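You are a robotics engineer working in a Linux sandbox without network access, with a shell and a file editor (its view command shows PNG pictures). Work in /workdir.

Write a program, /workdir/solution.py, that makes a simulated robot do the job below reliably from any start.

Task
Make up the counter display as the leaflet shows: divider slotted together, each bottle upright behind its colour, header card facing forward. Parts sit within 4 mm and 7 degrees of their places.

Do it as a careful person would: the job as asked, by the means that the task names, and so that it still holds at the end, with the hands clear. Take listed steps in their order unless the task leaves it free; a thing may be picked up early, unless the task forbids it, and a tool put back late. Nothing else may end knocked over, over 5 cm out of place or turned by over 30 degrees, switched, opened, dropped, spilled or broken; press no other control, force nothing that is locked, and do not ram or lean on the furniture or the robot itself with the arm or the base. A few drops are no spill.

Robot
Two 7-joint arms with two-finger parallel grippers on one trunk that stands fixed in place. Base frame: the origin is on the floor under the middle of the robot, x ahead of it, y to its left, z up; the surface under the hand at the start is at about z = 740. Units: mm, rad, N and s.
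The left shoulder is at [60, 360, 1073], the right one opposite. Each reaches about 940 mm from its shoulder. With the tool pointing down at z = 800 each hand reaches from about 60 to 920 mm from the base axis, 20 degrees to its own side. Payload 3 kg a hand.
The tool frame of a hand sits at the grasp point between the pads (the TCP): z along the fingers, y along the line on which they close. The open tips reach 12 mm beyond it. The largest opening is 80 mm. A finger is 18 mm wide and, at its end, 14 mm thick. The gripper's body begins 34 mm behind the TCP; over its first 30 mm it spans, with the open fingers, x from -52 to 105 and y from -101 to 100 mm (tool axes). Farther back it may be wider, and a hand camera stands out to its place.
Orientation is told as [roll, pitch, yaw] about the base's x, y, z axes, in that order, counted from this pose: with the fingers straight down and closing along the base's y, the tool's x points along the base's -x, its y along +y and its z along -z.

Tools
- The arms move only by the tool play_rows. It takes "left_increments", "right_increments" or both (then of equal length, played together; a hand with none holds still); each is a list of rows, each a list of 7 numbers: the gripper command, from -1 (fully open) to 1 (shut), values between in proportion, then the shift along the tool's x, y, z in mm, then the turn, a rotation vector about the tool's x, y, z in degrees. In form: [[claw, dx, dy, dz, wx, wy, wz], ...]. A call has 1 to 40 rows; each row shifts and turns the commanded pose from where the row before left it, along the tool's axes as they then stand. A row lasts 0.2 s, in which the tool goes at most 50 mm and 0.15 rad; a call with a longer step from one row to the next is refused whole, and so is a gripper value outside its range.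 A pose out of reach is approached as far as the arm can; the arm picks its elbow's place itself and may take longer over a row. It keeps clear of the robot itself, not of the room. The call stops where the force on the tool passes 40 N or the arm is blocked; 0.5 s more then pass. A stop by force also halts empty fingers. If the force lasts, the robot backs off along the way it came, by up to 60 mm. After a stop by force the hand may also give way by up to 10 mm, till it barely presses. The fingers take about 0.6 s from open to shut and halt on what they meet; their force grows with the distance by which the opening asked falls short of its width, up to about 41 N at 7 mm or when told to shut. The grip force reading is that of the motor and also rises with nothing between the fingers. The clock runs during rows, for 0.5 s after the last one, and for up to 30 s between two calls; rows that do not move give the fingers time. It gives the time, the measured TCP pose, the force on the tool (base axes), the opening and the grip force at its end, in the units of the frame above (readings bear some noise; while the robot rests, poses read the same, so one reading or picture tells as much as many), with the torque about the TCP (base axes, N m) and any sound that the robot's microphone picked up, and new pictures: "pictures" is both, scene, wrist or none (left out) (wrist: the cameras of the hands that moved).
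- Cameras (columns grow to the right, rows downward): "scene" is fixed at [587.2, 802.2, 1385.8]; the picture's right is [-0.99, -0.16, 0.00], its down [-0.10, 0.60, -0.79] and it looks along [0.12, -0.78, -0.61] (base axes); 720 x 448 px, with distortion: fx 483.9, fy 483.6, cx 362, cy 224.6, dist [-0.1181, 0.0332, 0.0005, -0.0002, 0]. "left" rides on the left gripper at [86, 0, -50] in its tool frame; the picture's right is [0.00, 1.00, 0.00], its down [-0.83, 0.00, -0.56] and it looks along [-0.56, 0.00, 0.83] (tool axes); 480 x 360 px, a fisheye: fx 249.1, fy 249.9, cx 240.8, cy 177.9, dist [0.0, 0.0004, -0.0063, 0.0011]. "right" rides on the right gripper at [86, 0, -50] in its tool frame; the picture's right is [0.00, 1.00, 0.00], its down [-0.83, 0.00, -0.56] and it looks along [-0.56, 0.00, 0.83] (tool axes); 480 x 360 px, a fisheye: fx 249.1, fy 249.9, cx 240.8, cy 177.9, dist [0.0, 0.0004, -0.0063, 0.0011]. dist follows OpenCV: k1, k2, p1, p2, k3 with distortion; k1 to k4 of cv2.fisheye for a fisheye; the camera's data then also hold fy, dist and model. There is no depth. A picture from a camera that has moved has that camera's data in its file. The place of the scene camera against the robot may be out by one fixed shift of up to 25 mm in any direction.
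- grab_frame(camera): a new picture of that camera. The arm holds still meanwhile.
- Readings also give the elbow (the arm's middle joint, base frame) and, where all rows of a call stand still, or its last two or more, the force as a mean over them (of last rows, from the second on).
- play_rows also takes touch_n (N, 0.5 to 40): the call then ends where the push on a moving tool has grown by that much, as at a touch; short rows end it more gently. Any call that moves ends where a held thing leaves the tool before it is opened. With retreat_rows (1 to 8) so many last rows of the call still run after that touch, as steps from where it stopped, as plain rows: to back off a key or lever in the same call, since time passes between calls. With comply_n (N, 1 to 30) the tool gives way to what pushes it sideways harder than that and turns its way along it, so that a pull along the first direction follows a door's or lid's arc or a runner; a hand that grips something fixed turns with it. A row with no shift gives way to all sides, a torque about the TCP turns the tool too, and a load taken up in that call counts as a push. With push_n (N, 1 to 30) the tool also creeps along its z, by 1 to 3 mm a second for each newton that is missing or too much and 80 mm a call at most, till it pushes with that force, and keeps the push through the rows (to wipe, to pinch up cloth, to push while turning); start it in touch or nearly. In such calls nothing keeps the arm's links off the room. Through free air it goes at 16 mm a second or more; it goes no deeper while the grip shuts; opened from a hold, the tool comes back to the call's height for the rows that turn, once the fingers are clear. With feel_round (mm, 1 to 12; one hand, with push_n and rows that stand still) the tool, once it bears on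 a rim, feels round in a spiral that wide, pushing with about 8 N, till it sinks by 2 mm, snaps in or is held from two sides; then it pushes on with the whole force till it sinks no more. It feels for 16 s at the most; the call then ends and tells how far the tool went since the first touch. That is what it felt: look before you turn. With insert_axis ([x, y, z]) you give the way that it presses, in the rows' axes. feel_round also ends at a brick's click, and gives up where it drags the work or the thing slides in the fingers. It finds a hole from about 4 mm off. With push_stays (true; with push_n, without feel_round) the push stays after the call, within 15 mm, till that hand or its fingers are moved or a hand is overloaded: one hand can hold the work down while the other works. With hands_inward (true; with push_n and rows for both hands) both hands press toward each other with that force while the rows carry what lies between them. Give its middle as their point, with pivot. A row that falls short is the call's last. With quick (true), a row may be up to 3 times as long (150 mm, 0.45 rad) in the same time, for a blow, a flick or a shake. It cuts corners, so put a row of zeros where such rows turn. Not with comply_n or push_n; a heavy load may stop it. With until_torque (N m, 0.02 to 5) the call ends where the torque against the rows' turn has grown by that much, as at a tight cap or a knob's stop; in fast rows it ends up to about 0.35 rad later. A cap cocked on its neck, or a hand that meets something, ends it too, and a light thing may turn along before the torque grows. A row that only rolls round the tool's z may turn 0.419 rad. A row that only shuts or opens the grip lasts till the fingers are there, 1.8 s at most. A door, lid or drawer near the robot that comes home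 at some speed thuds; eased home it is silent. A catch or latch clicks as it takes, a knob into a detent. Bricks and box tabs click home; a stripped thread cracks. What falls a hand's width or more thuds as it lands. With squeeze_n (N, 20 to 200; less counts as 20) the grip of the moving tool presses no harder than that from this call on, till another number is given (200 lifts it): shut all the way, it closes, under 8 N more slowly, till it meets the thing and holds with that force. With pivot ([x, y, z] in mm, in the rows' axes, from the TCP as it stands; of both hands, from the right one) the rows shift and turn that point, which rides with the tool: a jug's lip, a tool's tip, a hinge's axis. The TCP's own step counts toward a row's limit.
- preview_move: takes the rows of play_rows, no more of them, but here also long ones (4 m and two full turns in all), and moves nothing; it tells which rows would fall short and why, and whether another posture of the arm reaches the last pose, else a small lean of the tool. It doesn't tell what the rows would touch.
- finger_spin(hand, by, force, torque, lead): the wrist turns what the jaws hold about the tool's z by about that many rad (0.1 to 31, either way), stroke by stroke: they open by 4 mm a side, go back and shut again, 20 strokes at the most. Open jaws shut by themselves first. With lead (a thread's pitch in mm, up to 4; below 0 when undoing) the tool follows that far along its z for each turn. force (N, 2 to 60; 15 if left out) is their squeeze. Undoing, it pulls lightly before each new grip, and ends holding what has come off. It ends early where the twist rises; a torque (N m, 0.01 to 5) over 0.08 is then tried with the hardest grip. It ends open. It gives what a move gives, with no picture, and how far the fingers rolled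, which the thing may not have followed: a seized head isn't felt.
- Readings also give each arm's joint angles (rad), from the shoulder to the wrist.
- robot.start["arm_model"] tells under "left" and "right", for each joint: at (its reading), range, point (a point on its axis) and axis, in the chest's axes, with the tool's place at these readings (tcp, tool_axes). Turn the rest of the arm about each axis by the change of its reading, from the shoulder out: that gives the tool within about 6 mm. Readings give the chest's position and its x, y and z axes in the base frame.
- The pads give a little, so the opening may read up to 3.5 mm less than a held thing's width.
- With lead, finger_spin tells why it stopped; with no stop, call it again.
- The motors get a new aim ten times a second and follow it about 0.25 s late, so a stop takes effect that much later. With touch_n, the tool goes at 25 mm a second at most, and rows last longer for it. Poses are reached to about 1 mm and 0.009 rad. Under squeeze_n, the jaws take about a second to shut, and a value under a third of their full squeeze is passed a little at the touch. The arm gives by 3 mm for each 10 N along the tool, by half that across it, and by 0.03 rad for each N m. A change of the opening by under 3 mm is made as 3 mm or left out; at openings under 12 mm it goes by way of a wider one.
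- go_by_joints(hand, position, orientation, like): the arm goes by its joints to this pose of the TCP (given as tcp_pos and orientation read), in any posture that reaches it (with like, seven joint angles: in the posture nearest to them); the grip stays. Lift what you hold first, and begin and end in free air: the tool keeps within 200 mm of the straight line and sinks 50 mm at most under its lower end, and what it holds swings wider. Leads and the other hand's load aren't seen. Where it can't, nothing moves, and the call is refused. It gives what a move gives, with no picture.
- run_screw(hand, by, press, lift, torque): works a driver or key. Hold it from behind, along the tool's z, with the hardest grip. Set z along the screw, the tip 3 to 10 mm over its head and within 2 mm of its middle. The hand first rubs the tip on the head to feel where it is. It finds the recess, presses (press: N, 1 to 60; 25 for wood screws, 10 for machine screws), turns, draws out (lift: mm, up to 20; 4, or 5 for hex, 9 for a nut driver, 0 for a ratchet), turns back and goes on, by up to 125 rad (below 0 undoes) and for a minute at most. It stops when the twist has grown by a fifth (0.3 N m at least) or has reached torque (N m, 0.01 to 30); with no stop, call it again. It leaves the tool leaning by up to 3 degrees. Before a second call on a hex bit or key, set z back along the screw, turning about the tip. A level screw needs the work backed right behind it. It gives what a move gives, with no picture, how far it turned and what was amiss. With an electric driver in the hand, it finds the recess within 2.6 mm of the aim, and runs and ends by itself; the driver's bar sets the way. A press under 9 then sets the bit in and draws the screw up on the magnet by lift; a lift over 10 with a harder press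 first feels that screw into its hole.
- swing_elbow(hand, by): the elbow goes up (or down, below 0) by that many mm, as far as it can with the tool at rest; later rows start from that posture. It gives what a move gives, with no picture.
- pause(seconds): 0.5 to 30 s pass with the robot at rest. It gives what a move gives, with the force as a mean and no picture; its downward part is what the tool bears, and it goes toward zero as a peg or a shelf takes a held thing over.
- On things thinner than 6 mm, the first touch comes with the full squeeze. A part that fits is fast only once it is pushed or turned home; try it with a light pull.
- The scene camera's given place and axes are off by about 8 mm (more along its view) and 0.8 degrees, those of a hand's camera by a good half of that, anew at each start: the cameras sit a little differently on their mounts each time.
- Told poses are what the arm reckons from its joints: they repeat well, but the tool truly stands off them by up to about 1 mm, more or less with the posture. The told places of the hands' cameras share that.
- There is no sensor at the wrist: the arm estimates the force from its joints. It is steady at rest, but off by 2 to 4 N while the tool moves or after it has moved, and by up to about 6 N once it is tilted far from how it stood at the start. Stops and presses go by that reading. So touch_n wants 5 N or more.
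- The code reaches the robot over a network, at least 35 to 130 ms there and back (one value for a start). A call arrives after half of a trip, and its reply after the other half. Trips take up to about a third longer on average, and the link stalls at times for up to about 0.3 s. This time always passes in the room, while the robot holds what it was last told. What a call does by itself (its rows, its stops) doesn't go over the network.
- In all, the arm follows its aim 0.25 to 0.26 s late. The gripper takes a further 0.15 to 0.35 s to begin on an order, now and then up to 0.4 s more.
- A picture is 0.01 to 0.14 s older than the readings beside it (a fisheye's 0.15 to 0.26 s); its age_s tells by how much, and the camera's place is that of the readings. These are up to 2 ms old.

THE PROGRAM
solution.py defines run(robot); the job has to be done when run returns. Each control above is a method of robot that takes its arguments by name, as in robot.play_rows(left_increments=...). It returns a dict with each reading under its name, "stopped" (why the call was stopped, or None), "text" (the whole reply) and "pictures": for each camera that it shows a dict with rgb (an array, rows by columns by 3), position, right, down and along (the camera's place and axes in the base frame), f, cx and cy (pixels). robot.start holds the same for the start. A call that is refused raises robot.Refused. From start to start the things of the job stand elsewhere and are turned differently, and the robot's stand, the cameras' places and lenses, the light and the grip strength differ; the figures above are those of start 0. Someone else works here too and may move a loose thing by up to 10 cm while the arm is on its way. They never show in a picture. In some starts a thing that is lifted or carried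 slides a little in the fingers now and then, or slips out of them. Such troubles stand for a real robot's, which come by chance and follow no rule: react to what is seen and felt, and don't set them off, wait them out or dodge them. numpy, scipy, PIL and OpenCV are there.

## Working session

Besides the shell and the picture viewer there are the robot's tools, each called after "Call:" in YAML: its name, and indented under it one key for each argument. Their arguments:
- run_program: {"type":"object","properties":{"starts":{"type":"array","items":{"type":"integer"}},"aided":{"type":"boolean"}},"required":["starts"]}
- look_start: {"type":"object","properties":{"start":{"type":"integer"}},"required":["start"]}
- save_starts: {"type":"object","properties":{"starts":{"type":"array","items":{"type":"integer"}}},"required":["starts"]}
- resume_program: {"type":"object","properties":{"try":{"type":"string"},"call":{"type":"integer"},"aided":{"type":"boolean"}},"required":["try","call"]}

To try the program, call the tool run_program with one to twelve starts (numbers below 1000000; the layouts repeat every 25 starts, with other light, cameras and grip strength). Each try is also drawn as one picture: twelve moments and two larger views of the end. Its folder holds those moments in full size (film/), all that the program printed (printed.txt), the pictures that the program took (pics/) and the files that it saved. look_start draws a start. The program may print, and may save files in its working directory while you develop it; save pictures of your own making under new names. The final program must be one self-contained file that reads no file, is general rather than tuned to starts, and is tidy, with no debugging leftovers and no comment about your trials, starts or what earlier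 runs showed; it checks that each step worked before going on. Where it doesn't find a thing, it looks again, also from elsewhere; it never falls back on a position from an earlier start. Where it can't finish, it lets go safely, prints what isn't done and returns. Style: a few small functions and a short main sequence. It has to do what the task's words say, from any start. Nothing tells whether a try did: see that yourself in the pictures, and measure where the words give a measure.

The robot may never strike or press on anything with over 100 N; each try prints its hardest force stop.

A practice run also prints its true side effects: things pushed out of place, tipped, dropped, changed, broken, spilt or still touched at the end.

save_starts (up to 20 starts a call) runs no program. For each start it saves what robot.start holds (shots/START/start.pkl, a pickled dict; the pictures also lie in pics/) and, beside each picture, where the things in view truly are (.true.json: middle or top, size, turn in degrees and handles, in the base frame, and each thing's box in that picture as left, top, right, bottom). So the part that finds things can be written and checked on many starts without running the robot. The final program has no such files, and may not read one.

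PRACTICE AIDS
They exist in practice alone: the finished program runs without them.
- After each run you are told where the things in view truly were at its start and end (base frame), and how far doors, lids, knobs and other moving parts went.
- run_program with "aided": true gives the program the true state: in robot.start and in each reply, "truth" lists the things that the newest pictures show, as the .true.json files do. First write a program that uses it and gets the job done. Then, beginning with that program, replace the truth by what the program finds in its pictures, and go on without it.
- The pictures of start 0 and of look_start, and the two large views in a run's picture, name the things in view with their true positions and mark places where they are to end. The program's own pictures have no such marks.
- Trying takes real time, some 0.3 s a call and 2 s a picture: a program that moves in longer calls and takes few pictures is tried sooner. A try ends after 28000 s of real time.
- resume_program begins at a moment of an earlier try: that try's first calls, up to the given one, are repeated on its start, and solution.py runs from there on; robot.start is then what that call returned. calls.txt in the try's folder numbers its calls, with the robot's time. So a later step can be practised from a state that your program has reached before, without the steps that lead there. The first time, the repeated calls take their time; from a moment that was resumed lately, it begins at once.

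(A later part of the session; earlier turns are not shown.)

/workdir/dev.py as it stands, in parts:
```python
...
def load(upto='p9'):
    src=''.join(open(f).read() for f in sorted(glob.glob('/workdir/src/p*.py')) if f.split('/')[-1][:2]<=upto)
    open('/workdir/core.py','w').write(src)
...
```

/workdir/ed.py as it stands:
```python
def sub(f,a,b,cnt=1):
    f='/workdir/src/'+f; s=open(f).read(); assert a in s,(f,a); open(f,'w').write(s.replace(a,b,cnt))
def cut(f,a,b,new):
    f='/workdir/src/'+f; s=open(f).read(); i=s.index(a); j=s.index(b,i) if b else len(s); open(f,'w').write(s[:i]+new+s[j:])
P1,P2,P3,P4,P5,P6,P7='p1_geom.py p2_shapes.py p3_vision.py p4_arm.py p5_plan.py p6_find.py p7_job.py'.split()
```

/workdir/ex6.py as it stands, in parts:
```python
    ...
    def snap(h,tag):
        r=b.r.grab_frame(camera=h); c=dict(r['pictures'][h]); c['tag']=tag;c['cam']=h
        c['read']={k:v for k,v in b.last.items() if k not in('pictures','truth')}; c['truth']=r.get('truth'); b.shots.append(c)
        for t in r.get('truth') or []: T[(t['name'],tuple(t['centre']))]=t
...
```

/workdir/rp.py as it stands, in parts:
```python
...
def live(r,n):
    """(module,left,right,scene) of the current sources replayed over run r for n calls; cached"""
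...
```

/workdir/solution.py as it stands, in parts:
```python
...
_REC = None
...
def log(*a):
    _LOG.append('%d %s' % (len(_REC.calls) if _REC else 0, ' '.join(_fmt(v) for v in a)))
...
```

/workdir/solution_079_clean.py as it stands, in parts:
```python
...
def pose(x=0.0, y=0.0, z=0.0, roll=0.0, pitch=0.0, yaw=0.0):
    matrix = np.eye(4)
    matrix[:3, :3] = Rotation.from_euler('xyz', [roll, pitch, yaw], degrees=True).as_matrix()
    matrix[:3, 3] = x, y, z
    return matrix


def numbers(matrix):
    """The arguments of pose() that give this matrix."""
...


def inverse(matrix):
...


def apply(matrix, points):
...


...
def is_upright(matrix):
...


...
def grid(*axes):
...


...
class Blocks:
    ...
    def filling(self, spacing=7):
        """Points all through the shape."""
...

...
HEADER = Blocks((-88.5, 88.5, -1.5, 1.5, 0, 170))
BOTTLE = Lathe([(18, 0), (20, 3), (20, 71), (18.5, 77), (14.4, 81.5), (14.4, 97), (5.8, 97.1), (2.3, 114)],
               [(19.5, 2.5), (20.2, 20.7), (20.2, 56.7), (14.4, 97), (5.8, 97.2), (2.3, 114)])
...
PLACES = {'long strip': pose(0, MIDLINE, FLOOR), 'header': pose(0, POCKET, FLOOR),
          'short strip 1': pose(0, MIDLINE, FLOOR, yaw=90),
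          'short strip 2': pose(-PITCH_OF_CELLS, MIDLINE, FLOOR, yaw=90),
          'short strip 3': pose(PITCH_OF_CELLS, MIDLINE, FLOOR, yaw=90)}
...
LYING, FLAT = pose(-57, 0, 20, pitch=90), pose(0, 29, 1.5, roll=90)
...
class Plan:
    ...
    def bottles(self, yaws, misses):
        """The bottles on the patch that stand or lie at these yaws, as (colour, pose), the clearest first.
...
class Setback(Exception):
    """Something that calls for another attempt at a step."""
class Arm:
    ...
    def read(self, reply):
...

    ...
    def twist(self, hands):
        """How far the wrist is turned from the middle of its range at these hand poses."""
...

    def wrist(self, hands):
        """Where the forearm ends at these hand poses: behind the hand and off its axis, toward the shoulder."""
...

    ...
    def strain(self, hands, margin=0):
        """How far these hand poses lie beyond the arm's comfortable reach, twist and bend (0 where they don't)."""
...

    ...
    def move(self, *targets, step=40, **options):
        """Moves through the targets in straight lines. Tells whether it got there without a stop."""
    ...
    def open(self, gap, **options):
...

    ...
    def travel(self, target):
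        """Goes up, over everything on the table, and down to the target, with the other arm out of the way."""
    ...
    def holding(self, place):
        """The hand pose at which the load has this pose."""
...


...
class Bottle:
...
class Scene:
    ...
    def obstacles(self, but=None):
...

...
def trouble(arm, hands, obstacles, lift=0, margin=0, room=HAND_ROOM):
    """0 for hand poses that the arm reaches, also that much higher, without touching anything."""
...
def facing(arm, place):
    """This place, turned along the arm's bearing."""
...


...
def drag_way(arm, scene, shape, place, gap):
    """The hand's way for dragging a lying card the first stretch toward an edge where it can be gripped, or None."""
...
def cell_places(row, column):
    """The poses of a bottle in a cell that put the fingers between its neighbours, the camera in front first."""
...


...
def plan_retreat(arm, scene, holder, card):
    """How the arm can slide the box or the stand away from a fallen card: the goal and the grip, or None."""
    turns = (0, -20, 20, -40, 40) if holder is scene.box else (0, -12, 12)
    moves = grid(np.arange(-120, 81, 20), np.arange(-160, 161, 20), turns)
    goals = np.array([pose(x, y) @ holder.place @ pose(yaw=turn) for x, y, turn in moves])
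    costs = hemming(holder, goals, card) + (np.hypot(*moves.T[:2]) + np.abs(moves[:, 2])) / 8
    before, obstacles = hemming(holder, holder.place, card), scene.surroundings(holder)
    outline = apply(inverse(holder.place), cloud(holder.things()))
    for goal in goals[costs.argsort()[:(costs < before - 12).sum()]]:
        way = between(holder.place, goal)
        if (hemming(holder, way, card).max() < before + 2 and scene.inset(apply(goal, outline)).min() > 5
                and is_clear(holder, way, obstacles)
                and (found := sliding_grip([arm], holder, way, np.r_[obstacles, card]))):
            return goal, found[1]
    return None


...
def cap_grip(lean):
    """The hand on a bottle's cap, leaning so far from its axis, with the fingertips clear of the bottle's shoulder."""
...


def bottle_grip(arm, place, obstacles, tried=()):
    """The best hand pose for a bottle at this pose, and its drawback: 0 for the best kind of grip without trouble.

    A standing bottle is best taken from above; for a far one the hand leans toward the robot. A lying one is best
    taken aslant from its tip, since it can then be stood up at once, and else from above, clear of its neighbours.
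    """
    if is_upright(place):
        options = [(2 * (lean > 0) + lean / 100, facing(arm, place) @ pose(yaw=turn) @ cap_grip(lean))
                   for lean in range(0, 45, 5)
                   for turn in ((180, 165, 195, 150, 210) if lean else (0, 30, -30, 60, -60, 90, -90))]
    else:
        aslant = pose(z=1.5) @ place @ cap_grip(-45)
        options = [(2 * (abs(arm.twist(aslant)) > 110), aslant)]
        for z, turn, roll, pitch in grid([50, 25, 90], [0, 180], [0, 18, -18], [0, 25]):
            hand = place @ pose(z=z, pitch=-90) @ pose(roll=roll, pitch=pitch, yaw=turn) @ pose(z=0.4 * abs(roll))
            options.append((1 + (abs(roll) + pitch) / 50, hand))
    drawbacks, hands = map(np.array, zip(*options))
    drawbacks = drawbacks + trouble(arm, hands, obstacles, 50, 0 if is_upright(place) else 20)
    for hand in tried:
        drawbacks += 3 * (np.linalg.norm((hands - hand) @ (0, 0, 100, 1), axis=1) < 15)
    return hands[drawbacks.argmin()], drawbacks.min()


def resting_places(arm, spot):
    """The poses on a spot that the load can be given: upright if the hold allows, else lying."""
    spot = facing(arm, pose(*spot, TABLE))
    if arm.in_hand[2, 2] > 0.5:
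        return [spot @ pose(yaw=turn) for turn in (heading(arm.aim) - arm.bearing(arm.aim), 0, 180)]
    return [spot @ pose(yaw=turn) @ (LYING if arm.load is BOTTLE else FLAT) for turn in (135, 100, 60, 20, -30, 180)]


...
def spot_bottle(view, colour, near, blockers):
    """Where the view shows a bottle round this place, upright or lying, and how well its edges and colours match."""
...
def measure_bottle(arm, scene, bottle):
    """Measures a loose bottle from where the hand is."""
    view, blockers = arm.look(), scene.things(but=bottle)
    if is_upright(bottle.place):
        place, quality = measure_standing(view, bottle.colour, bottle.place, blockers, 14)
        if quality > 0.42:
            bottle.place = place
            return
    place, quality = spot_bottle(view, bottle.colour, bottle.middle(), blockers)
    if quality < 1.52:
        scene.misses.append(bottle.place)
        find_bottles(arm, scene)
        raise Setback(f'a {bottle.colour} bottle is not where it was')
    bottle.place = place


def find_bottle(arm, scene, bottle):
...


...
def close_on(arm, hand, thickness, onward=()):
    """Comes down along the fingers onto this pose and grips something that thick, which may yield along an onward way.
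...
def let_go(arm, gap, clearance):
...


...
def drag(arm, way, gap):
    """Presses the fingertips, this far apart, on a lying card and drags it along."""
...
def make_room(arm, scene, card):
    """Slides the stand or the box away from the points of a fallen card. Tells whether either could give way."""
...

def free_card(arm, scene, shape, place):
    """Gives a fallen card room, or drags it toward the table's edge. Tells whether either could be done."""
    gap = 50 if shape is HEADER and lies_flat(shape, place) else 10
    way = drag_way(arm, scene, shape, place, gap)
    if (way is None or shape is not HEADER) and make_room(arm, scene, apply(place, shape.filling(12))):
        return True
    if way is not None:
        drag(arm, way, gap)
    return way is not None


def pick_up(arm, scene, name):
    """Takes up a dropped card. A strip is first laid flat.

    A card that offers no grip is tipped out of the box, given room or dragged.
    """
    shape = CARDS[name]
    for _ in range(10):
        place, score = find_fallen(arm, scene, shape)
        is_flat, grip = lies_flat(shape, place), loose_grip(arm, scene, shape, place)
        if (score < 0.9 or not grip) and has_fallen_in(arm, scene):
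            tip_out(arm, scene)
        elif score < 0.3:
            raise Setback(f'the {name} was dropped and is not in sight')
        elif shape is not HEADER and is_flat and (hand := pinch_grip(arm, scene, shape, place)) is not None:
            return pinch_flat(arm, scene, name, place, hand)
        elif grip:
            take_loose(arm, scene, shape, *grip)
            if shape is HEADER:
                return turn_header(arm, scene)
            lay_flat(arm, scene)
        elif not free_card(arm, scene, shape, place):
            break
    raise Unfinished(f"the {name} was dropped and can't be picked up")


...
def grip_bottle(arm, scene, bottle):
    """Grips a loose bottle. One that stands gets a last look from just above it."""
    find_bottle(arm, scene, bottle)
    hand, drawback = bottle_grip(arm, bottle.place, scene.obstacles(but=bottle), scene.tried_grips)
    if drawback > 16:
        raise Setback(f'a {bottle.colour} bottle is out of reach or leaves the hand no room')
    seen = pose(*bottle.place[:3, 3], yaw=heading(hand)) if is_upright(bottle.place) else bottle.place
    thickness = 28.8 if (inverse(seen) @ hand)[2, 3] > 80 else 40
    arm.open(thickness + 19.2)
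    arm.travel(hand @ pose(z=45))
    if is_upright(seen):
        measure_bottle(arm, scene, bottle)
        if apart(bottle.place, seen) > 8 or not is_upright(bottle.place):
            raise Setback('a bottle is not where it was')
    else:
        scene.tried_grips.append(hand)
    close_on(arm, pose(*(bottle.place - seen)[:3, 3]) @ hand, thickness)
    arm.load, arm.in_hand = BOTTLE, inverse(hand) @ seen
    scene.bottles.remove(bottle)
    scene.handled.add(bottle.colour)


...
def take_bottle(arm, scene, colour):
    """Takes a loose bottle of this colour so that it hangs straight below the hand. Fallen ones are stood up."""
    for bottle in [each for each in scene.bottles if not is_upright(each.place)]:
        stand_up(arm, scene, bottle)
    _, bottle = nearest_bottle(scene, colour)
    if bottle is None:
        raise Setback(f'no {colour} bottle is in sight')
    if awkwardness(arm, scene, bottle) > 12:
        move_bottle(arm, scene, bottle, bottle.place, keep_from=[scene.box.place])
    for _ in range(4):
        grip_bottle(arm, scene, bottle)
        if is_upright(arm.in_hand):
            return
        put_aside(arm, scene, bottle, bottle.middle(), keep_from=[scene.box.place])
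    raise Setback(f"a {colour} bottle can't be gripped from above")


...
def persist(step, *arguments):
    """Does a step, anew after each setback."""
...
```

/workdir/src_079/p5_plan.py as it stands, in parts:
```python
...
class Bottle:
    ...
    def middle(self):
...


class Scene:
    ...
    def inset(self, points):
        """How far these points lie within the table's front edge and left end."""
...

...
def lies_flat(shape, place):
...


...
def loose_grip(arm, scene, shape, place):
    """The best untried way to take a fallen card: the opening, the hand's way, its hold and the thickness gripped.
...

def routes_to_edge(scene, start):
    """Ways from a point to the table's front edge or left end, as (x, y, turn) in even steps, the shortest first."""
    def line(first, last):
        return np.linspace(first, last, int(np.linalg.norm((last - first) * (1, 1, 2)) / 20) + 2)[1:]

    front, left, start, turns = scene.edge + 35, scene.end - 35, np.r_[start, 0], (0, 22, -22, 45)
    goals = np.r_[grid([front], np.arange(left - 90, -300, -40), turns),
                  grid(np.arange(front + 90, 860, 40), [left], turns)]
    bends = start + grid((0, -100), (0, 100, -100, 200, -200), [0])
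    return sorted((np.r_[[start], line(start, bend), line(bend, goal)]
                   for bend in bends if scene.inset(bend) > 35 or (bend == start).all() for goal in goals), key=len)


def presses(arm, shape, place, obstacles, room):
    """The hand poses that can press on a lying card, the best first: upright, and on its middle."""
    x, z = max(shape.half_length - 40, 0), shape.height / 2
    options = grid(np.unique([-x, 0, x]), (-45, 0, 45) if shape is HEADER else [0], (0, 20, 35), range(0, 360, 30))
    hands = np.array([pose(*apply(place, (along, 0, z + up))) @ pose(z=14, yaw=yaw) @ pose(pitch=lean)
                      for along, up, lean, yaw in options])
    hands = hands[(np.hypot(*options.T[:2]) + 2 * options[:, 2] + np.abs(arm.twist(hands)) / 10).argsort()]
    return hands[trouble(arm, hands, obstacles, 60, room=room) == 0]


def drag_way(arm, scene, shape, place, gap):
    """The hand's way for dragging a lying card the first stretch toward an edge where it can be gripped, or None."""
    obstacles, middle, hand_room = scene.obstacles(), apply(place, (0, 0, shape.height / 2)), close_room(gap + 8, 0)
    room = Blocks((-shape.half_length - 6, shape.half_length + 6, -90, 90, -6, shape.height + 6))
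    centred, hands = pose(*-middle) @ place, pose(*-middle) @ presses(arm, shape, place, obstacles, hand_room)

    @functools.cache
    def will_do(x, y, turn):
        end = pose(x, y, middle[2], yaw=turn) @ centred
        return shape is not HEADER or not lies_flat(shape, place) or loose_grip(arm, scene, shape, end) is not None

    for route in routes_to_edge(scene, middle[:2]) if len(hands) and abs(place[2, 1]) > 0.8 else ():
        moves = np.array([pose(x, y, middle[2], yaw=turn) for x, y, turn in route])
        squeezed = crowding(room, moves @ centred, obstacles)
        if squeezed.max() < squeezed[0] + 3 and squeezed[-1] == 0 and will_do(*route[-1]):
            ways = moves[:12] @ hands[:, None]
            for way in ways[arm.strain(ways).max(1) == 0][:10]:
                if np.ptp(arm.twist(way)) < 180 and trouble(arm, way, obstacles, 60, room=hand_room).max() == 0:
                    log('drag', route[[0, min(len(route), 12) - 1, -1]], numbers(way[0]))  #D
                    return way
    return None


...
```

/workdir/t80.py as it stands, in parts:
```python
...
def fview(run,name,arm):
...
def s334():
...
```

```bash
cd /workdir; cat > fix4.py <<'E'
from ed import *
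cut(P5,'def routes_to_edge','def presses','''def routes_to_edge(scene, start):
    """Ways from a point to the table's front edge or left end, as (x, y) in even steps, the shortest first."""
    def line(first, last):
        return np.linspace(first, last, int(np.linalg.norm(last - first) / 20) + 2)[1:]

    front, left = scene.edge + 35, scene.end - 35
    goals = np.r_[grid([front], np.arange(left - 90, -300, -40)), grid(np.arange(front + 90, 860, 40), [left])]
    bends = start + grid((0, -100), (0, 100, -100, 200, -200))
    return sorted((np.r_[[start], line(start, bend), line(bend, goal)]
                   for bend in bends if scene.inset(bend) > 35 or (bend == start).all() for goal in goals), key=len)


''')
sub(P5,'''    def will_do(x, y, turn):
        end = pose(x, y, middle[2], yaw=turn) @ centred
        return shape is not HEADER or not lies_flat(shape, place) or loose_grip(arm, scene, shape, end) is not None
''','''    def will_do(x, y):
        ends = (pose(x, y + aside, middle[2]) @ centred for aside in (-12, 12))
        return shape is not HEADER or not lies_flat(shape, place) or all(loose_grip(arm, scene, shape, end) for end in ends)
''')
sub(P5,"moves = np.array([pose(x, y, middle[2], yaw=turn) for x, y, turn in route])","moves = np.array([pose(x, y, middle[2]) for x, y in route])")
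E
cat ed.py; python fix4.py; grep -n "def drag_way" -A24 src/p5_plan.py
cat > t83.py <<'E'
from t80 import *
l,r,sc=live('080_start331',60)
v=fview('079_start331','583_right',r)
pl,q=spot_bottle(v,'orange',pose(945,-87,760),[]); print(q,pl[:3,3],apply(pl,(0,0,57)),np.degrees(np.arctan2(pl[1,2],pl[0,2])))
pickle.dump(pl,open('b331.pk','wb'))
E
python t83.py
```

```text
def sub(f,a,b,cnt=1):
    f='/workdir/src/'+f; s=open(f).read(); assert a in s,(f,a); open(f,'w').write(s.replace(a,b,cnt))
def cut(f,a,b,new):
    f='/workdir/src/'+f; s=open(f).read(); i=s.index(a); j=s.index(b,i) if b else len(s); open(f,'w').write(s[:i]+new+s[j:])
P1,P2,P3,P4,P5,P6,P7='p1_geom.py p2_shapes.py p3_vision.py p4_arm.py p5_plan.py p6_find.py p7_job.py'.split()
238:def drag_way(arm, scene, shape, place, gap):
239-    """The hand's way for dragging a lying card the first stretch toward an edge where it can be gripped, or None."""
240-    obstacles, middle, hand_room = scene.obstacles(), apply(place, (0, 0, shape.height / 2)), close_room(gap + 8, 0)
241-    room = Blocks((-shape.half_length - 6, shape.half_length + 6, -90, 90, -6, shape.height + 6))
242-    centred, hands = pose(*-middle) @ place, pose(*-middle) @ presses(arm, shape, place, obstacles, hand_room)
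243-
244-    @functools.cache
245-    def will_do(x, y):
246-        ends = (pose(x, y + aside, middle[2]) @ centred for aside in (-12, 12))
247-        return shape is not HEADER or not lies_flat(shape, place) or all(loose_grip(arm, scene, shape, end) for end in ends)
248-
249-    for route in routes_to_edge(scene, middle[:2]) if len(hands) and abs(place[2, 1]) > 0.8 else ():
250-        moves = np.array([pose(x, y, middle[2]) for x, y in route])
251-        squeezed = crowding(room, moves @ centred, obstacles)
252-        if squeezed.max() < squeezed[0] + 3 and squeezed[-1] == 0 and will_do(*route[-1]):
253-            ways = moves[:12] @ hands[:, None]
254-            for way in ways[arm.strain(ways).max(1) == 0][:10]:
255-                if np.ptp(arm.twist(way)) < 180 and trouble(arm, way, obstacles, 60, room=hand_room).max() == 0:
256-                    log('drag', route[[0, min(len(route), 12) - 1, -1]], numbers(way[0]))  #D
257-                    return way
258-    return None
259-
260-
261-def card_places(name):
262-    """The poses in the box that will do for this card."""
1.7225725157507534 [ 919.91 -140.62  760.  ] [942.83 -88.43 760.  ] 66.29002303004172
```

```bash
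cd /workdir; cat > fix5.py <<'E'
from ed import *
sub(P5,'''        ends = (pose(x, y + aside, middle[2]) @ centred for aside in (-12, 12))
        return shape is not HEADER or not lies_flat(shape, place) or all(loose_grip(arm, scene, shape, end) for end in ends)
''','''        end = pose(x, y, middle[2]) @ centred
        return shape is not HEADER or not lies_flat(shape, place) or loose_grip(arm, scene, shape, end) is not None
''')
sub(P5,'''    bends = start + grid((0, -100), (0, 100, -100, 200, -200))
''','''    goals = goals[np.linalg.norm(goals - start, axis=1) > 15]
    bends = start + grid((0, -100), (0, 100, -100, 200, -200))
''')
sub(P5,'''    turns = (0, -20, 20, -40, 40) if holder is scene.box else (0, -12, 12)
    moves = grid(np.arange(-120, 81, 20), np.arange(-160, 161, 20), turns)
''','''    turns, farthest = ((0, -20, 20, -40, 40), 80) if holder is scene.box else ((0, -12, 12), 200)
    moves = grid(np.arange(-120, farthest + 1, 20), np.arange(-160, 161, 20), turns)
''')
cut(P7,'def free_card','def pick_up','''def free_card(arm, scene, shape, place):
    """Gives a fallen card room, drags it toward the table's edge or clears its way there. Tells whether it did."""
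    gap = 50 if shape is HEADER and lies_flat(shape, place) else 10
    way, card = drag_way(arm, scene, shape, place, gap), apply(place, shape.filling(12))
    if (way is None or shape is not HEADER) and make_room(arm, scene, card):
        return True
    if way is None:
        to_corner = np.r_[(scene.edge + 35, scene.end - 125) - card[:, :2].mean(0), 0]
        return make_room(arm, scene, np.concatenate([card[::3] + share * to_corner for share in (0, 0.5, 1)]))
    drag(arm, way, gap)
    return True


''')
E
python fix5.py
cat > t84.py <<'E'
from t80 import *
import time
l,r,sc=s334()
def card(x,y,yaw,up): return pose(x,y,741.5,yaw=yaw)@pose(roll=-90 if up else 90)@pose(z=-85)
def go(x,y,yaw,stand):
    sc.stand.place=stand; p=card(x,y,yaw,1); out=[]
    for _ in range(6):
        if loose_grip(l,sc,HEADER,p): out.append('GRIP'); break
        w=drag_way(l,sc,HEADER,p,50); c=apply(p,HEADER.filling(12))
        if w is not None:
            d=(w[-1]-w[0])[:3,3]; p=pose(*d)@p; out.append('drag%s'%apply(p,(0,0,85))[:2].round()); continue
        ret=plan_retreat(l,sc,sc.stand,c)
        if not ret:
            t=np.r_[(sc.edge+35,sc.end-125)-c[:,:2].mean(0),0]; ret=plan_retreat(l,sc,sc.stand,np.concatenate([c[::3]+s*t for s in (0,.5,1)])); out.append('lane')
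        if not ret: out.append('FAIL'); break
        sc.stand.place=ret[0]; out.append('stand%s'%numbers(ret[0])[[0,1,5]].round())
    print(x,y,yaw,out,flush=True)
import sys
for a in eval(sys.argv[1]):
    t=time.time(); go(*a,pose(640,544,740,yaw=-120)); print('   %.0fs'%(time.time()-t))
E
(timeout 170 python t84.py "[(557,393,-120),(557,370,-90),(600,330,180),(760,330,-135)]" > o0.txt &) 
cat > t85.py <<'E'
from t80 import *
l,r,sc=live('080_start331',60)
none=np.empty((0,3))
def far(arm,place):
    o=[]
    for sw in (0,30,-30):
        o.append(place@pose(z=85,pitch=-90,)@pose(yaw=sw)@pose(pitch=90)@pose(z=-85)@cap_grip(-45))
        for z,turn,pitch in ((8,180,45),(8,180,35),(8,0,-25),(90,180,-25)): o.append(place@pose(z=z,pitch=-90)@pose(yaw=turn+sw,pitch=pitch))
    s=arm.strain(np.array(o)); return s.min(),s.argmin()
for d in (800,830,860,880,900,920,940):
    row=[]
    for h in range(0,360,30):
        place=pose(60+d,-360,740,yaw=h)@LYING
        a=bottle_grip(r,place,none)[1]; b,i=far(r,place); row.append('%3.0f/%3.0f'%(a,b))
    print(d,' '.join(row))
print(far(r,pickle.load(open('b331.pk','rb'))))
E
python t85.py; sleep 45; cat o0.txt
```

```text
800   2/  0   1/  0   1/  0   1/  0   0/  0   0/  0   2/  0   1/  0   1/  0   1/  0   1/  0   1/  0
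830   2/  0   8/  0   6/  0  15/  5   2/  0   0/  0   2/  0   8/  0   6/  0  15/ 13   2/  0   2/  0
860   2/  0   9/  0  22/  0  45/ 34  10/  0   0/  0   2/  0   9/  0  22/  6  45/ 41  10/  0   2/  0
880  21/  0  19/  0  42/ 13  64/ 53  29/  0   4/  0   2/  0  17/  0  41/ 12  64/ 61  30/  0  12/  0
900  41/  0  39/  0  61/ 27  84/ 72  49/ 14  23/  0  13/  0  37/  0  61/ 26  84/ 80  49/ 15  32/  0
920  60/  1  58/  7  81/ 46 104/ 92  68/ 33  42/ 14  31/ 10  56/ 14  80/ 45 104/ 99  69/ 34  51/  7
940  80/ 20  78/ 26 100/ 66 123/111  88/ 53  62/ 33  50/ 29  75/ 33 100/ 64 123/118  88/ 53  71/ 26
(np.float64(25.401531773959164), np.int64(11))
557 393 -120 ['drag[557. 436.]', 'GRIP']
   0s
557 370 -90 ['stand[ 680.  604. -120.]', 'lane', 'stand[ 880.  584. -120.]', 'drag[557. 516.]', 'GRIP']
   2s
600 330 180 ['stand[ 680.  584. -120.]', 'lane', 'stand[ 880.  564. -120.]', 'drag[564. 518.]', 'GRIP']
   3s
760 330 -135 ['drag[575. 317.]', 'drag[557. 316.]', 'GRIP']
   1s
```

```bash
cd /workdir; cat > fix6.py <<'E'
from ed import *
cut(P5,'def bottle_grip','def resting_places','''def lying_grips(arm, place):
    """The hand poses for a bottle that lies, each with its drawback and the reach that it should leave to spare.

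    It is best taken aslant from its tip, since it can then be stood up at once, and else from above, clear of its
    neighbours. One that lies far out is taken by its nearer end, askew if need be.
    """
    aslant = pose(z=1.5) @ place @ cap_grip(-45)
    options = [(2 * (abs(arm.twist(aslant)) > 110), aslant, 20)]
    for z, turn, roll, pitch in grid([50, 25, 90], [0, 180], [0, 18, -18], [0, 25]):
        hand = place @ pose(z=z, pitch=-90) @ pose(roll=roll, pitch=pitch, yaw=turn) @ pose(z=0.4 * abs(roll))
        options.append((1 + (abs(roll) + pitch) / 50, hand, 20))
    for (z, turn), skew in itertools.product(((8, 180), (96, 0)), (0, 25, -25)):
        hand = pose(z=1.5) @ place @ pose(z=z, pitch=-90) @ pose(pitch=45, yaw=turn + skew)
        options.append((4 + abs(skew) / 10, hand, -2))
    return options


def bottle_grip(arm, place, obstacles, tried=()):
    """The best hand pose for a bottle at this pose, and its drawback: 0 for the best kind of grip without trouble.

    A standing bottle is best taken from above; for a far one the hand leans toward the robot.
    """
    if is_upright(place):
        options = [(2 * (lean > 0) + lean / 100, facing(arm, place) @ pose(yaw=turn) @ cap_grip(lean), 0)
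                   for lean in range(0, 45, 5)
                   for turn in ((180, 165, 195, 150, 210) if lean else (0, 30, -30, 60, -60, 90, -90))]
    else:
        options = lying_grips(arm, place)
    drawbacks, hands, margins = map(np.array, zip(*options))
    drawbacks = drawbacks + trouble(arm, hands, obstacles, 50, margins)
    for hand in tried:
        drawbacks += 3 * (np.linalg.norm((hands - hand) @ (0, 0, 100, 1), axis=1) < 15)
    return hands[drawbacks.argmin()], drawbacks.min()


''')
sub(P7,"raise Setback(f'a {bottle.colour} bottle is out of reach or leaves the hand no room')","raise Setback(f'the {bottle.colour} bottle is out of reach or leaves the hand no room')")
sub(P7,"""raise Setback(f"a {colour} bottle can't be gripped from above")""","""raise Setback(f"the {colour} bottle can't be gripped from above")""")
sub(P6,"raise Setback(f'a {bottle.colour} bottle is not where it was')","raise Setback(f'the {bottle.colour} bottle is not where it was')")
E
python fix6.py
cat > x331.txt <<'E'
def _sync(left, right):
    st = _REC.robot.start
    for a in (left, right):
        a.read(st); a.aim = a.pose; a.load = None; a.claw = -1.0 if a.gap > 78 else 1 - round(a.gap) / 40
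def _s331(left, right, scene):
    _sync(left, right)
    scene.box.place = scene.box.settled = pose(683, 33, 740, yaw=131)
    scene.box.parts = {**{k: v for k, v in PLACES.items() if k != 'header'}, **{c: cell_places(*c)[0] for c in [(0, 0), (0, 1), (0, 2), (0, 3), (1, 1)]}}
    scene.bottles = [Bottle('blue', pose(776, -359, 740)), Bottle('pink', pose(920, -333, 740)), Bottle('purple', pose(775, -232, 740)), Bottle('orange', pose(943, -88, 740, yaw=66) @ LYING)]
_AFTER = _s331
E
cat > x331e.txt <<'E'
def _try(arm, scene, b, z, turn, skew, pull=0):
    find_bottle(arm, scene, b)
    hand = pose(z=1.5) @ b.place @ pose(z=z, pitch=-90) @ pose(pitch=45, yaw=turn + skew)
    log('EXP', z, turn, skew, 'at', b.middle()[:2, 3], np.degrees(np.arctan2(b.place[1, 2], b.place[0, 2])), 'twist', arm.twist(hand), 'stretch', np.linalg.norm(arm.wrist(hand) - arm.shoulder), trouble(arm, hand, scene.obstacles(but=b)))
    if abs(arm.twist(hand)) > 160: return
    arm.open(80); arm.travel(hand @ pose(z=45))
    ok = arm.move(hand, step=10, touch_n=8)
    arm.open(0, squeeze_n=200); log('EXP gap', ok, arm.gap, numbers(inverse(hand) @ arm.pose))
    if pull:
        arm.move(pose(-pull, -pull / 4, 1) @ arm.aim, step=8, touch_n=10); log('EXP pulled', arm.gap); b.place = pose(-pull, -pull / 4) @ b.place
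    arm.open(80); arm.move(arm.aim @ pose(z=45), step=12)
def _exp(left, right, scene):
    _s331(left, right, scene); arm = right; b = scene.bottles[-1]
    _try(arm, scene, b, 4, 180, -32, 70)
    _try(arm, scene, b, 8, 180, -25, 30)
    _try(arm, scene, b, 8, 180, -25)
    _try(arm, scene, b, 20, 180, -25)
    _try(arm, scene, b, 8, 180, 25)
    _try(arm, scene, b, 8, 180, 0)
    find_bottle(arm, scene, b); log('EXP end', b.middle()[:2, 3], np.degrees(np.arctan2(b.place[1, 2], b.place[0, 2])))
    raise RuntimeError('done')
_AFTER = _exp
E
grep -n "grab_frame" runs/079_start331/calls.txt | sed -n '100,400p' | awk '{print $1}' | tr '\n' ' ' | sed 's/:[0-9]*//g' | cut -c1-600; echo; W=120 ./lg 080_start331 | grep -nE "orange|bottle grip" | head -20
```

```text
498 501 507 513 516 519 522 525 528 533 537 541 545 550 554 559 564 569 574 579 584 589 594 599 604 609 614 620 623 626 629 632 635 

3:26   seen orange [770.0 -110.0]  1.55
4:26   seen orange [885.0 -225.0]  1.54
20:59   seen orange [770.0 -110.0]  1.55
21:59   seen orange [890.0 -225.0]  1.54
35:88 (pink white orange blue)
95:294   seen orange [775.7 -110.0]  1.62
98:294   seen orange [890.7 -225.0]  1.55
105:299   bottle orange [772.0 -109.8] 0.83 0.85
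106:299 bottle grip [772.0 -109.8 833.5 0.0 0.0 19.4] 0.00
107:302   bottle orange [772.2 -110.0] 0.82 0.78
115:321   bottle orange [654.4 35.0] 0.62 0.83
117:326 bottle grip [673.3 -144.6 833.5 0.0 0.0 19.4] 0.00
128:353 bottle grip [885.0 -91.1 836.4 0.0 30.0 -161.9] 2.30
132:371 bottle grip [816.2 -139.9 833.5 0.0 0.0 16.2] 0.38
143:398 bottle grip [671.5 -306.9 833.5 0.0 0.0 5.0] 0.00
149:428   seen orange [890.7 -225.0]  1.55
158:438 bottle grip [774.9 -232.8 833.5 0.0 0.0 10.1] 0.00
163:454 bottle grip [781.1 -69.1 766.2 -18.0 25.0 -156.2] 7.11
167:471 bottle grip [626.7 -439.4 761.5 0.0 45.0 132.6] 0.18
170:487 bottle grip [920.0 -333.9 836.2 0.0 25.0 -178.3] 2.25
```

```bash
cd /workdir; ./inj 080_start331 294 "" x331.txt x331e.txt
```

```text
080_start331 294
```

Call:
resume_program:
  try: "079_start331"
  call: 532

```text
start 331: the program ran to its end; ended at 1023 s after 97 calls; force stops 0; side effects: none; picture: runs/082_start331/film.png
truly, at the start (base frame, mm): counter box middle [744.0, 64.0, 771.0], turned 131.0 degrees; long divider strip middle [806.0, 312.0, 777.0], turned -60.0 degrees; short divider strip middle [662.0, 230.0, 777.0], turned -60.0 degrees; short divider strip middle [710.0, 258.0, 777.0], turned -60.0 degrees; short divider strip middle [758.0, 285.0, 777.0], turned -60.0 degrees; header card middle [852.0, 339.0, 833.0], turned -60.0 degrees; blue display bottle middle [674.0, -144.0, 797.0], turned -128.0 degrees; white display bottle middle [660.0, -220.0, 797.0], turned -76.0 degrees; pink display bottle middle [671.0, -306.0, 797.0], turned -53.0 degrees; orange display bottle middle [772.0, -109.0, 797.0], turned -104.0 degrees; blue display bottle middle [776.0, -359.0, 797.0], turned -74.0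 degrees; white display bottle middle [886.0, -90.0, 797.0], turned -96.0 degrees; orange display bottle middle [894.0, -226.0, 797.0], turned -83.0 degrees; pink display bottle middle [920.0, -333.0, 797.0], turned -38.0 degrees; purple display bottle middle [775.0, -232.0, 797.0], turned -67.0 degrees; strip stand middle [758.0, 285.0, 752.0], turned -60.0 degrees
truly, at the end (base frame, mm): counter box middle [683.0, 33.0, 771.0], turned 131.0 degrees; long divider strip middle [686.0, 36.0, 773.0], turned -49.0 degrees; short divider strip middle [686.0, 36.0, 773.0], turned -138.0 degrees; short divider strip middle [716.0, 2.0, 773.0], turned 38.0 degrees; short divider strip middle [656.0, 70.0, 773.0], turned -134.0 degrees; header card middle [805.0, 411.0, 830.0], turned -60.0 degrees; blue display bottle middle [626.0, 70.0, 801.0], turned 27.0 degrees; white display bottle middle [720.0, 33.0, 801.0], turned 86.0 degrees; pink display bottle middle [713.0, -32.0, 801.0], turned 117.0 degrees; orange display bottle middle [654.0, 37.0, 801.0], turned 51.0 degrees; blue display bottle middle [776.0, -359.0, 797.0], turned -74.0 degrees; white display bottle middle [683.0, 3.0, 801.0], turned 59.0 degrees; orange display bottle middle [956.0, -76.0, 759.0], turned 178.0 degrees; pink display bottle middle [920.0, -333.0, 797.0], turned -38.0 degrees
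Stopped: the right arm is held up.
Not in the display: the header, 3 of the bottles.
```

```bash
cd /workdir; grep -E "EXP|ASTRAY|stopped|spot|MISSED|Error" runs/082_start331/log.txt | cut -c1-190
```

```text
299   spot orange up [1044.7 -101.0] 0.78 0.50 lying [943.3 -88.9] 1.21 0.48
299 EXP 4 180 -32 at [943.3 -88.9] 66.16 twist 154.68 stretch 720.60 71.09
304   r [921.8 -137.4 761.5 0.0 45.0 -145.8] e [-5.9 1.2 6.8 0.5 -1.0 -0.5] g 80.00 F (1.40 2.10 -0.40) stopped in row 5 (right hand): the force on the tool changed by as much as was asked; 
305 EXP gap False 0.00 [-7.7 1.4 7.4 0.5 -0.7 -0.5]
306 EXP pulled 0.00
314   spot orange up [957.2 -39.6] 0.68 0.00 lying [955.5 -78.6] 1.15 0.76
314 EXP 8 180 -25 at [955.5 -78.6] 85.68 twist -178.94 stretch 771.26 146.67
318   spot orange up [1042.7 -101.3] 0.86 0.48 lying [955.1 -78.8] 1.14 0.77
318 EXP 8 180 -25 at [955.1 -78.8] 85.78 twist -178.82 stretch 771.14 146.33
323   spot orange up [1042.5 -101.2] 0.85 0.48 lying [955.3 -78.5] 1.14 0.77
323 EXP 20 180 -25 at [955.3 -78.5] 86.08 twist -179.24 stretch 774.84 148.61
328   spot orange up [1045.1 -100.8] 0.87 0.51 lying [955.4 -78.5] 1.14 0.80
328 EXP 8 180 25 at [955.4 -78.5] 85.86 twist -128.76 stretch 875.21 175.21
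332   r [963.1 -157.1 793.3 -0.0 45.0 -69.1] e [-134.8 -154.6 103.5 0.0 -0.1 -0.0] g 79.80 F (1.10 -2.20 1.10) ASTRAY
333   r [963.1 -157.1 793.3 -0.0 45.0 -69.1] e [-134.9 -154.6 102.8 0.0 -0.1 -0.0] g 79.80 F (2.10 -3.40 1.10) ASTRAY
358   spot purple up [749.1 -175.8] 0.89 0.33 lying [767.4 -183.2] 1.40 0.64
362   spot purple up [745.1 -176.4] 0.86 0.30 lying [767.0 -183.1] 1.40 0.63
371   r [776.5 -234.0 754.0 0.0 0.0 145.4] e [-0.6 -0.5 6.0 0.1 -0.2 -0.2] g 37.60 F (-0.10 0.60 0.20) stopped in row 8 (right hand): the force on the tool changed by as much as was asked; t
379   spot purple up [743.5 -229.4] 1.04 0.00 lying [770.0 -230.0] 1.34 0.69
387   r [769.3 -230.3 830.3 0.0 -45.0 10.4] e [4.0 0.1 4.5 0.1 0.3 0.2] g 27.60 F (-0.30 1.10 1.30) stopped in row 8 (right hand): the force on the tool changed by as much as was asked; the 
```

```bash
cd /workdir; cat > x331e.txt <<'E'
def _try(arm, scene, b, z, turn, skew):
    find_bottle(arm, scene, b)
    hand = pose(z=1.5) @ b.place @ pose(z=z, pitch=-90) @ pose(pitch=45, yaw=turn + skew)
    t = trouble(arm, hand, scene.obstacles(but=b))
    log('EXP', z, turn, skew, 'at', b.middle()[:2, 3], np.degrees(np.arctan2(b.place[1, 2], b.place[0, 2])), 'twist', arm.twist(hand), 'stretch', np.linalg.norm(arm.wrist(hand) - arm.shoulder), t)
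    if t > 12: return
    arm.open(80); arm.travel(hand @ pose(z=45))
    ok = arm.move(hand, step=10, touch_n=8)
    arm.open(0, squeeze_n=200); log('EXP gap', ok, arm.gap, numbers(inverse(hand) @ arm.pose))
    if arm.gap > 5:
        arm.move(pose(z=25) @ arm.aim, step=8); log('EXP lifted', arm.gap); snap(arm); arm.move(pose(z=-25) @ arm.aim, step=4, touch_n=6)
    arm.open(80); arm.move(arm.aim @ pose(z=45), step=12)
def _lay(arm, scene, b, x, y, h):
    grip_bottle(arm, scene, b)
    b.place = pose(x, y, 740, yaw=h) @ LYING
    arm.travel(pose(z=26) @ arm.holding(b.place)); arm.move(pose(z=-6) @ arm.holding(b.place), step=4, touch_n=5); let_go(arm, arm.gap + 21, 45); scene.bottles.append(b)
def _exp(left, right, scene):
    _s331(left, right, scene); arm = right; b = scene.bottles[0]
    find_bottle(arm, scene, b)
    hand = pose(*b.place[:3, 3], yaw=180) @ cap_grip(-45) @ pose(yaw=0)
    hand = pose(*b.place[:3, 3], yaw=110) @ cap_grip(-45)
    arm.open(48); arm.travel(hand @ pose(z=45)); close_on(arm, hand, 28.8)
    arm.load, arm.in_hand = BOTTLE, inverse(cap_grip(-45))
    b.place = pose(740, -470, 740, yaw=150) @ LYING
    arm.travel(pose(z=26) @ arm.holding(b.place)); arm.move(pose(z=-6) @ arm.holding(b.place), step=4, touch_n=5); let_go(arm, 50, 45)
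    _try(arm, scene, b, 96, 0, 25)
    _try(arm, scene, b, 96, 0, -25)
    _try(arm, scene, b, 96, 0, -25)
    find_bottle(arm, scene, b)
    hand = min((b.place @ pose(z=50, pitch=-90) @ pose(yaw=t) for t in (0, 180)), key=lambda h: abs(arm.twist(h) - 100))
    arm.open(60); arm.travel(hand @ pose(z=45)); close_on(arm, hand, 40); arm.load, arm.in_hand = BOTTLE, inverse(hand) @ b.place
    b.place = pose(780, -470, 740, yaw=-40) @ LYING
    arm.travel(pose(z=26) @ arm.holding(b.place)); arm.move(pose(z=-6) @ arm.holding(b.place), step=4, touch_n=5); let_go(arm, 60, 45)
    _try(arm, scene, b, 8, 180, 0)
    _try(arm, scene, b, 8, 180, 25)
    _try(arm, scene, b, 8, 180, -25)
    _try(arm, scene, b, 18, 180, -25)
    _try(arm, scene, b, 18, 180, 25)
    find_bottle(arm, scene, b); log('EXP end', b.middle()[:2, 3], np.degrees(np.arctan2(b.place[1, 2], b.place[0, 2])))
    scene.homes = {}
    raise RuntimeError('done')
_AFTER = _exp
E
./inj 080_start331 294 "" x331.txt x331e.txt
```

```text
080_start331 294
```

Call:
resume_program:
  try: "079_start331"
  call: 532

```text
start 331: the program ran to its end; ended at 923 s after 34 calls; force stops 0; side effects: none; picture: runs/083_start331/film.png
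truly, at the start (base frame, mm): counter box middle [744.0, 64.0, 771.0], turned 131.0 degrees; long divider strip middle [806.0, 312.0, 777.0], turned -60.0 degrees; short divider strip middle [662.0, 230.0, 777.0], turned -60.0 degrees; short divider strip middle [710.0, 258.0, 777.0], turned -60.0 degrees; short divider strip middle [758.0, 285.0, 777.0], turned -60.0 degrees; header card middle [852.0, 339.0, 833.0], turned -60.0 degrees; blue display bottle middle [674.0, -144.0, 797.0], turned -128.0 degrees; white display bottle middle [660.0, -220.0, 797.0], turned -76.0 degrees; pink display bottle middle [671.0, -306.0, 797.0], turned -53.0 degrees; orange display bottle middle [772.0, -109.0, 797.0], turned -104.0 degrees; blue display bottle middle [776.0, -359.0, 797.0], turned -74.0 degrees; white display bottle middle [886.0, -90.0, 797.0], turned -96.0 degrees; orange display bottle middle [894.0, -226.0, 797.0], turned -83.0 degrees; pink display bottle middle [920.0, -333.0, 797.0], turned -38.0 degrees; purple display bottle middle [775.0, -232.0, 797.0], turned -67.0 degrees; strip stand middle [758.0, 285.0, 752.0], turned -60.0 degrees
truly, at the end (base frame, mm): counter box middle [683.0, 33.0, 771.0], turned 131.0 degrees; long divider strip middle [686.0, 36.0, 773.0], turned -49.0 degrees; short divider strip middle [686.0, 36.0, 773.0], turned -138.0 degrees; short divider strip middle [716.0, 2.0, 773.0], turned 38.0 degrees; short divider strip middle [656.0, 70.0, 773.0], turned -134.0 degrees; header card middle [805.0, 411.0, 830.0], turned -60.0 degrees; blue display bottle middle [626.0, 70.0, 801.0], turned 27.0 degrees; white display bottle middle [720.0, 33.0, 801.0], turned 86.0 degrees; pink display bottle middle [713.0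, -32.0, 801.0], turned 117.0 degrees; orange display bottle middle [654.0, 37.0, 801.0], turned 51.0 degrees; blue display bottle middle [730.0, -496.0, 760.0], turned -70.0 degrees; white display bottle middle [683.0, 3.0, 801.0], turned 59.0 degrees; orange display bottle middle [945.0, -87.0, 759.0], turned 154.0 degrees; pink display bottle middle [920.0, -333.0, 797.0], turned -38.0 degrees
Stopped: something slipped out of the right hand.
Not in the display: the header, 3 of the bottles.
```

```bash
cd /workdir; grep -E "EXP|ASTRAY|MISSED|Error|STOPPED" runs/083_start331/log.txt | cut -c1-170; ./inj 080_start334 660 "" x334.txt
```

```text
306 STOPPED something slipped out of the right hand
080_start334 660
```

Call:
resume_program:
  try: "079_start334"
  call: 1420

```text
start 334: the program ran to its end; ended at 2771 s after 276 calls; force stops 0; side effects: none; picture: runs/084_start334/film.png
truly, at the start (base frame, mm): counter box middle [760.0, 134.0, 771.0], turned 174.0 degrees; long divider strip middle [875.0, 406.0, 777.0], turned -120.0 degrees; short divider strip middle [732.0, 489.0, 777.0], turned -120.0 degrees; short divider strip middle [780.0, 462.0, 777.0], turned -120.0 degrees; short divider strip middle [827.0, 434.0, 777.0], turned -120.0 degrees; header card middle [921.0, 379.0, 833.0], turned -120.0 degrees; blue display bottle middle [633.0, 16.0, 797.0], turned -139.0 degrees; white display bottle middle [637.0, -173.0, 797.0], turned -44.0 degrees; pink display bottle middle [646.0, -308.0, 797.0], turned -82.0 degrees; orange display bottle middle [665.0, -83.0, 797.0], turned -128.0 degrees; blue display bottle middle [725.0, -249.0, 797.0], turned -94.0 degrees; white display bottle middle [804.0,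 -37.0, 797.0], turned -72.0 degrees; orange display bottle middle [824.0, -164.0, 797.0], turned -142.0 degrees; pink display bottle middle [938.0, -161.0, 797.0], turned -90.0 degrees; purple display bottle middle [725.0, -182.0, 797.0], turned -67.0 degrees
truly, at the end (base frame, mm): counter box middle [631.0, 52.0, 771.0], turned 171.0 degrees; long divider strip middle [631.0, 55.0, 773.0], turned 171.0 degrees; short divider strip middle [631.0, 55.0, 773.0], turned -98.0 degrees; short divider strip middle [676.0, 48.0, 773.0], turned -98.0 degrees; short divider strip middle [586.0, 62.0, 773.0], turned -98.0 degrees; header card middle [623.0, 8.0, 829.0], turned 171.0 degrees; blue display bottle middle [559.0, 43.0, 801.0], turned 43.0 degrees; white display bottle middle [656.0, 73.0, 801.0], turned -20.0 degrees; pink display bottle middle [694.0, 23.0, 801.0], turned -52.0 degrees; orange display bottle middle [605.0, 37.0, 801.0], turned 63.0 degrees; blue display bottle middle [568.0, 89.0, 801.0], turned 113.0 degrees; white display bottle middle [651.0, 30.0, 801.0], turned 110.0 degrees; orange display bottle middle [611.0, 82.0, 801.0], turned 60.0 degrees; pink display bottle middle [702.0, 67.0, 801.0], turned 114.0 degrees
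The display is made up.
```

```bash
cd /workdir; W=150 ./lg 084_start334 | head -60
```

```text
0 edge 522.00 720.53
675 fallen [559.4 392.7 740.0 -89.5 0.6 -118.1] 0.91
690 fallen [559.0 393.3 740.2 -88.8 0.0 -118.1] 0.99
690 drag [559.0 393.3 557.0 275.5 557.0 275.5] [559.0 393.3 754.2 0.0 0.0 -30.0]
712 fallen [560.8 282.2 739.8 -88.9 0.1 -117.1] 0.84
727 fallen [561.0 282.5 740.3 -88.8 0.3 -117.3] 0.91
730 loose grip [78.5 0.0 42.3 -0.0 90.0 0.0] [492.2 242.5 744.0 -40.3 1.2 152.7] 3 48
733   l [492.3 242.4 744.2 -40.2 1.2 152.7] e [-1.0 -2.3 0.6 -1.2 -0.1 -0.3] g 22.40 F (1.50 2.50 3.90) ASTRAY
741 quarters -1 [1.2 0.25 -0.09 0.02]
749   l [649.0 248.0 915.0 -0.6 44.8 -113.0] e [-65.3 -0.6 42.5 -0.1 -10.1 -0.0] g 0.00 F (-0.90 1.00 -1.00) stopped in row 14 (left hand): the held t
749 SETBACK something slipped out of the left hand
765 fallen [743.2 226.6 741.3 -91.0 -0.1 -112.9] 0.86
780 fallen [741.6 226.5 739.9 -88.8 0.1 -112.7] 0.97
780 drag [741.6 226.5 557.0 275.5 557.0 275.5] [741.6 226.5 753.9 0.0 0.0 -60.0]
786   l [557.9 275.4 990.0 0.1 -0.1 -60.3] e [-1.0 0.2 -3.9 0.0 0.0 0.0] g 50.10 F (-0.50 0.30 1.00) ASTRAY
803 fallen [574.6 277.8 739.6 -89.2 0.3 -113.2] 0.88
818 fallen [573.9 277.0 740.3 -89.0 0.5 -113.1] 0.97
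818 drag [573.9 277.0 557.0 275.5 557.0 275.5] [573.9 277.0 754.3 0.0 0.0 -60.0]
824   l [560.0 275.5 990.0 0.2 -0.2 -59.8] e [-0.8 -1.8 -4.1 -0.3 0.2 -0.1] g 50.10 F (0.20 1.00 1.50) ASTRAY
841 fallen [560.6 275.9 739.9 -89.3 0.6 -113.1] 0.69
856 fallen [560.3 275.9 740.3 -89.1 0.4 -113.1] 0.87
859 loose grip [78.5 0.0 21.0 -0.0 90.0 0.0] [475.0 239.3 743.7 -40.4 0.9 156.9] 3 48
869 quarters -1 [1.2 0.30 -0.10 -0.07]
886 confirm box [632.1 52.5 171.2] moved [-2.0 -0.9 0.2] 0.97
886 corner -2.10 -0.50 0.78 -0.60
886 looks right True
889 entered [-1.2 0.7 3.2 0.1 -0.1 0.1]
890 seated [-1.0 1.0 0.7 0.1 -0.0 0.1]
897 confirm box [632.9 53.1 171.0] moved [-0.7 -0.7 -0.2] 0.96
897 find_card header [0.6 44.5 4.0 0.0 0.0 -0.3] 0.71
902 confirm stand [641.7 545.1 -120.4] moved [-1.8 0.9 -0.4] 0.98
906 confirm stand [641.1 544.6 -120.4] moved [0.7 -0.3 0.0] 0.98
915 confirm stand [828.6 435.6 -120.3] moved [-0.5 0.7 0.2] 0.98
935   seen purple [727.0 -180.0]  1.50
935   seen white [947.0 395.0]  1.26
935   seen white [782.0 560.0] 260 1.06
935   seen white [1007.0 -125.0] 100 1.05
935   seen white [1002.0 -575.0] 90 1.04
935   seen white [842.0 630.0] 60 1.04
935   seen white [1002.0 500.0] 70 1.02
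935   seen white [1022.0 190.0] 250 1.02
936 cpu 120.41
```

```bash
cd /workdir; python - <<'E'
s=open('x331e.txt').read()
s=s[:s.index('def _lay')]+'''
def _relay(arm, scene, b, x, y, h):
    find_bottle(arm, scene, b)
    goal = pose(x, y, 740, yaw=h) @ LYING
    g = min((pose(z=50, pitch=-90) @ pose(yaw=t) for t in (0, 180)), key=lambda g: max(abs(arm.twist(b.place @ g)), abs(arm.twist(goal @ g))))
    hand = b.place @ g
    arm.open(60); arm.travel(hand @ pose(z=45)); close_on(arm, hand, 40); arm.load, arm.in_hand = BOTTLE, inverse(g)
    b.place = goal
    arm.go(pose(z=15) @ hand, pose(z=15) @ goal @ g, step=20); arm.move(pose(z=-6) @ goal @ g, step=4, touch_n=5); let_go(arm, 60, 45)
def _exp(left, right, scene):
    _s331(left, right, scene); arm = right; b = scene.bottles[0]; scene.homes = {}
    b.place = pose(730, -496, 740, yaw=20) @ LYING
    persist(_relay, arm, scene, b, 780, -480, -40)
    for a in ((8, 180, 0), (8, 180, 25), (8, 180, -25), (18, 180, -25), (18, 180, 25)): _try(arm, scene, b, *a)
    persist(_relay, arm, scene, b, 780, -480, 160)
    for a in ((96, 0, 25), (96, 0, -25), (96, 0, -25)): _try(arm, scene, b, *a)
    find_bottle(arm, scene, b); log('EXP end', b.middle()[:2, 3], np.degrees(np.arctan2(b.place[1, 2], b.place[0, 2])))
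    raise RuntimeError('done')
_AFTER = _exp
'''
open('x331e.txt','w').write(s)
E
tail -3 runs/083_start331/calls.txt; ./inj 080_start331 294 "" x331.txt x331e.txt
```

```text
564 916.5 s pause
565 916.5 s grab_frame
566 922.6 s go_by_joints
080_start331 294
```

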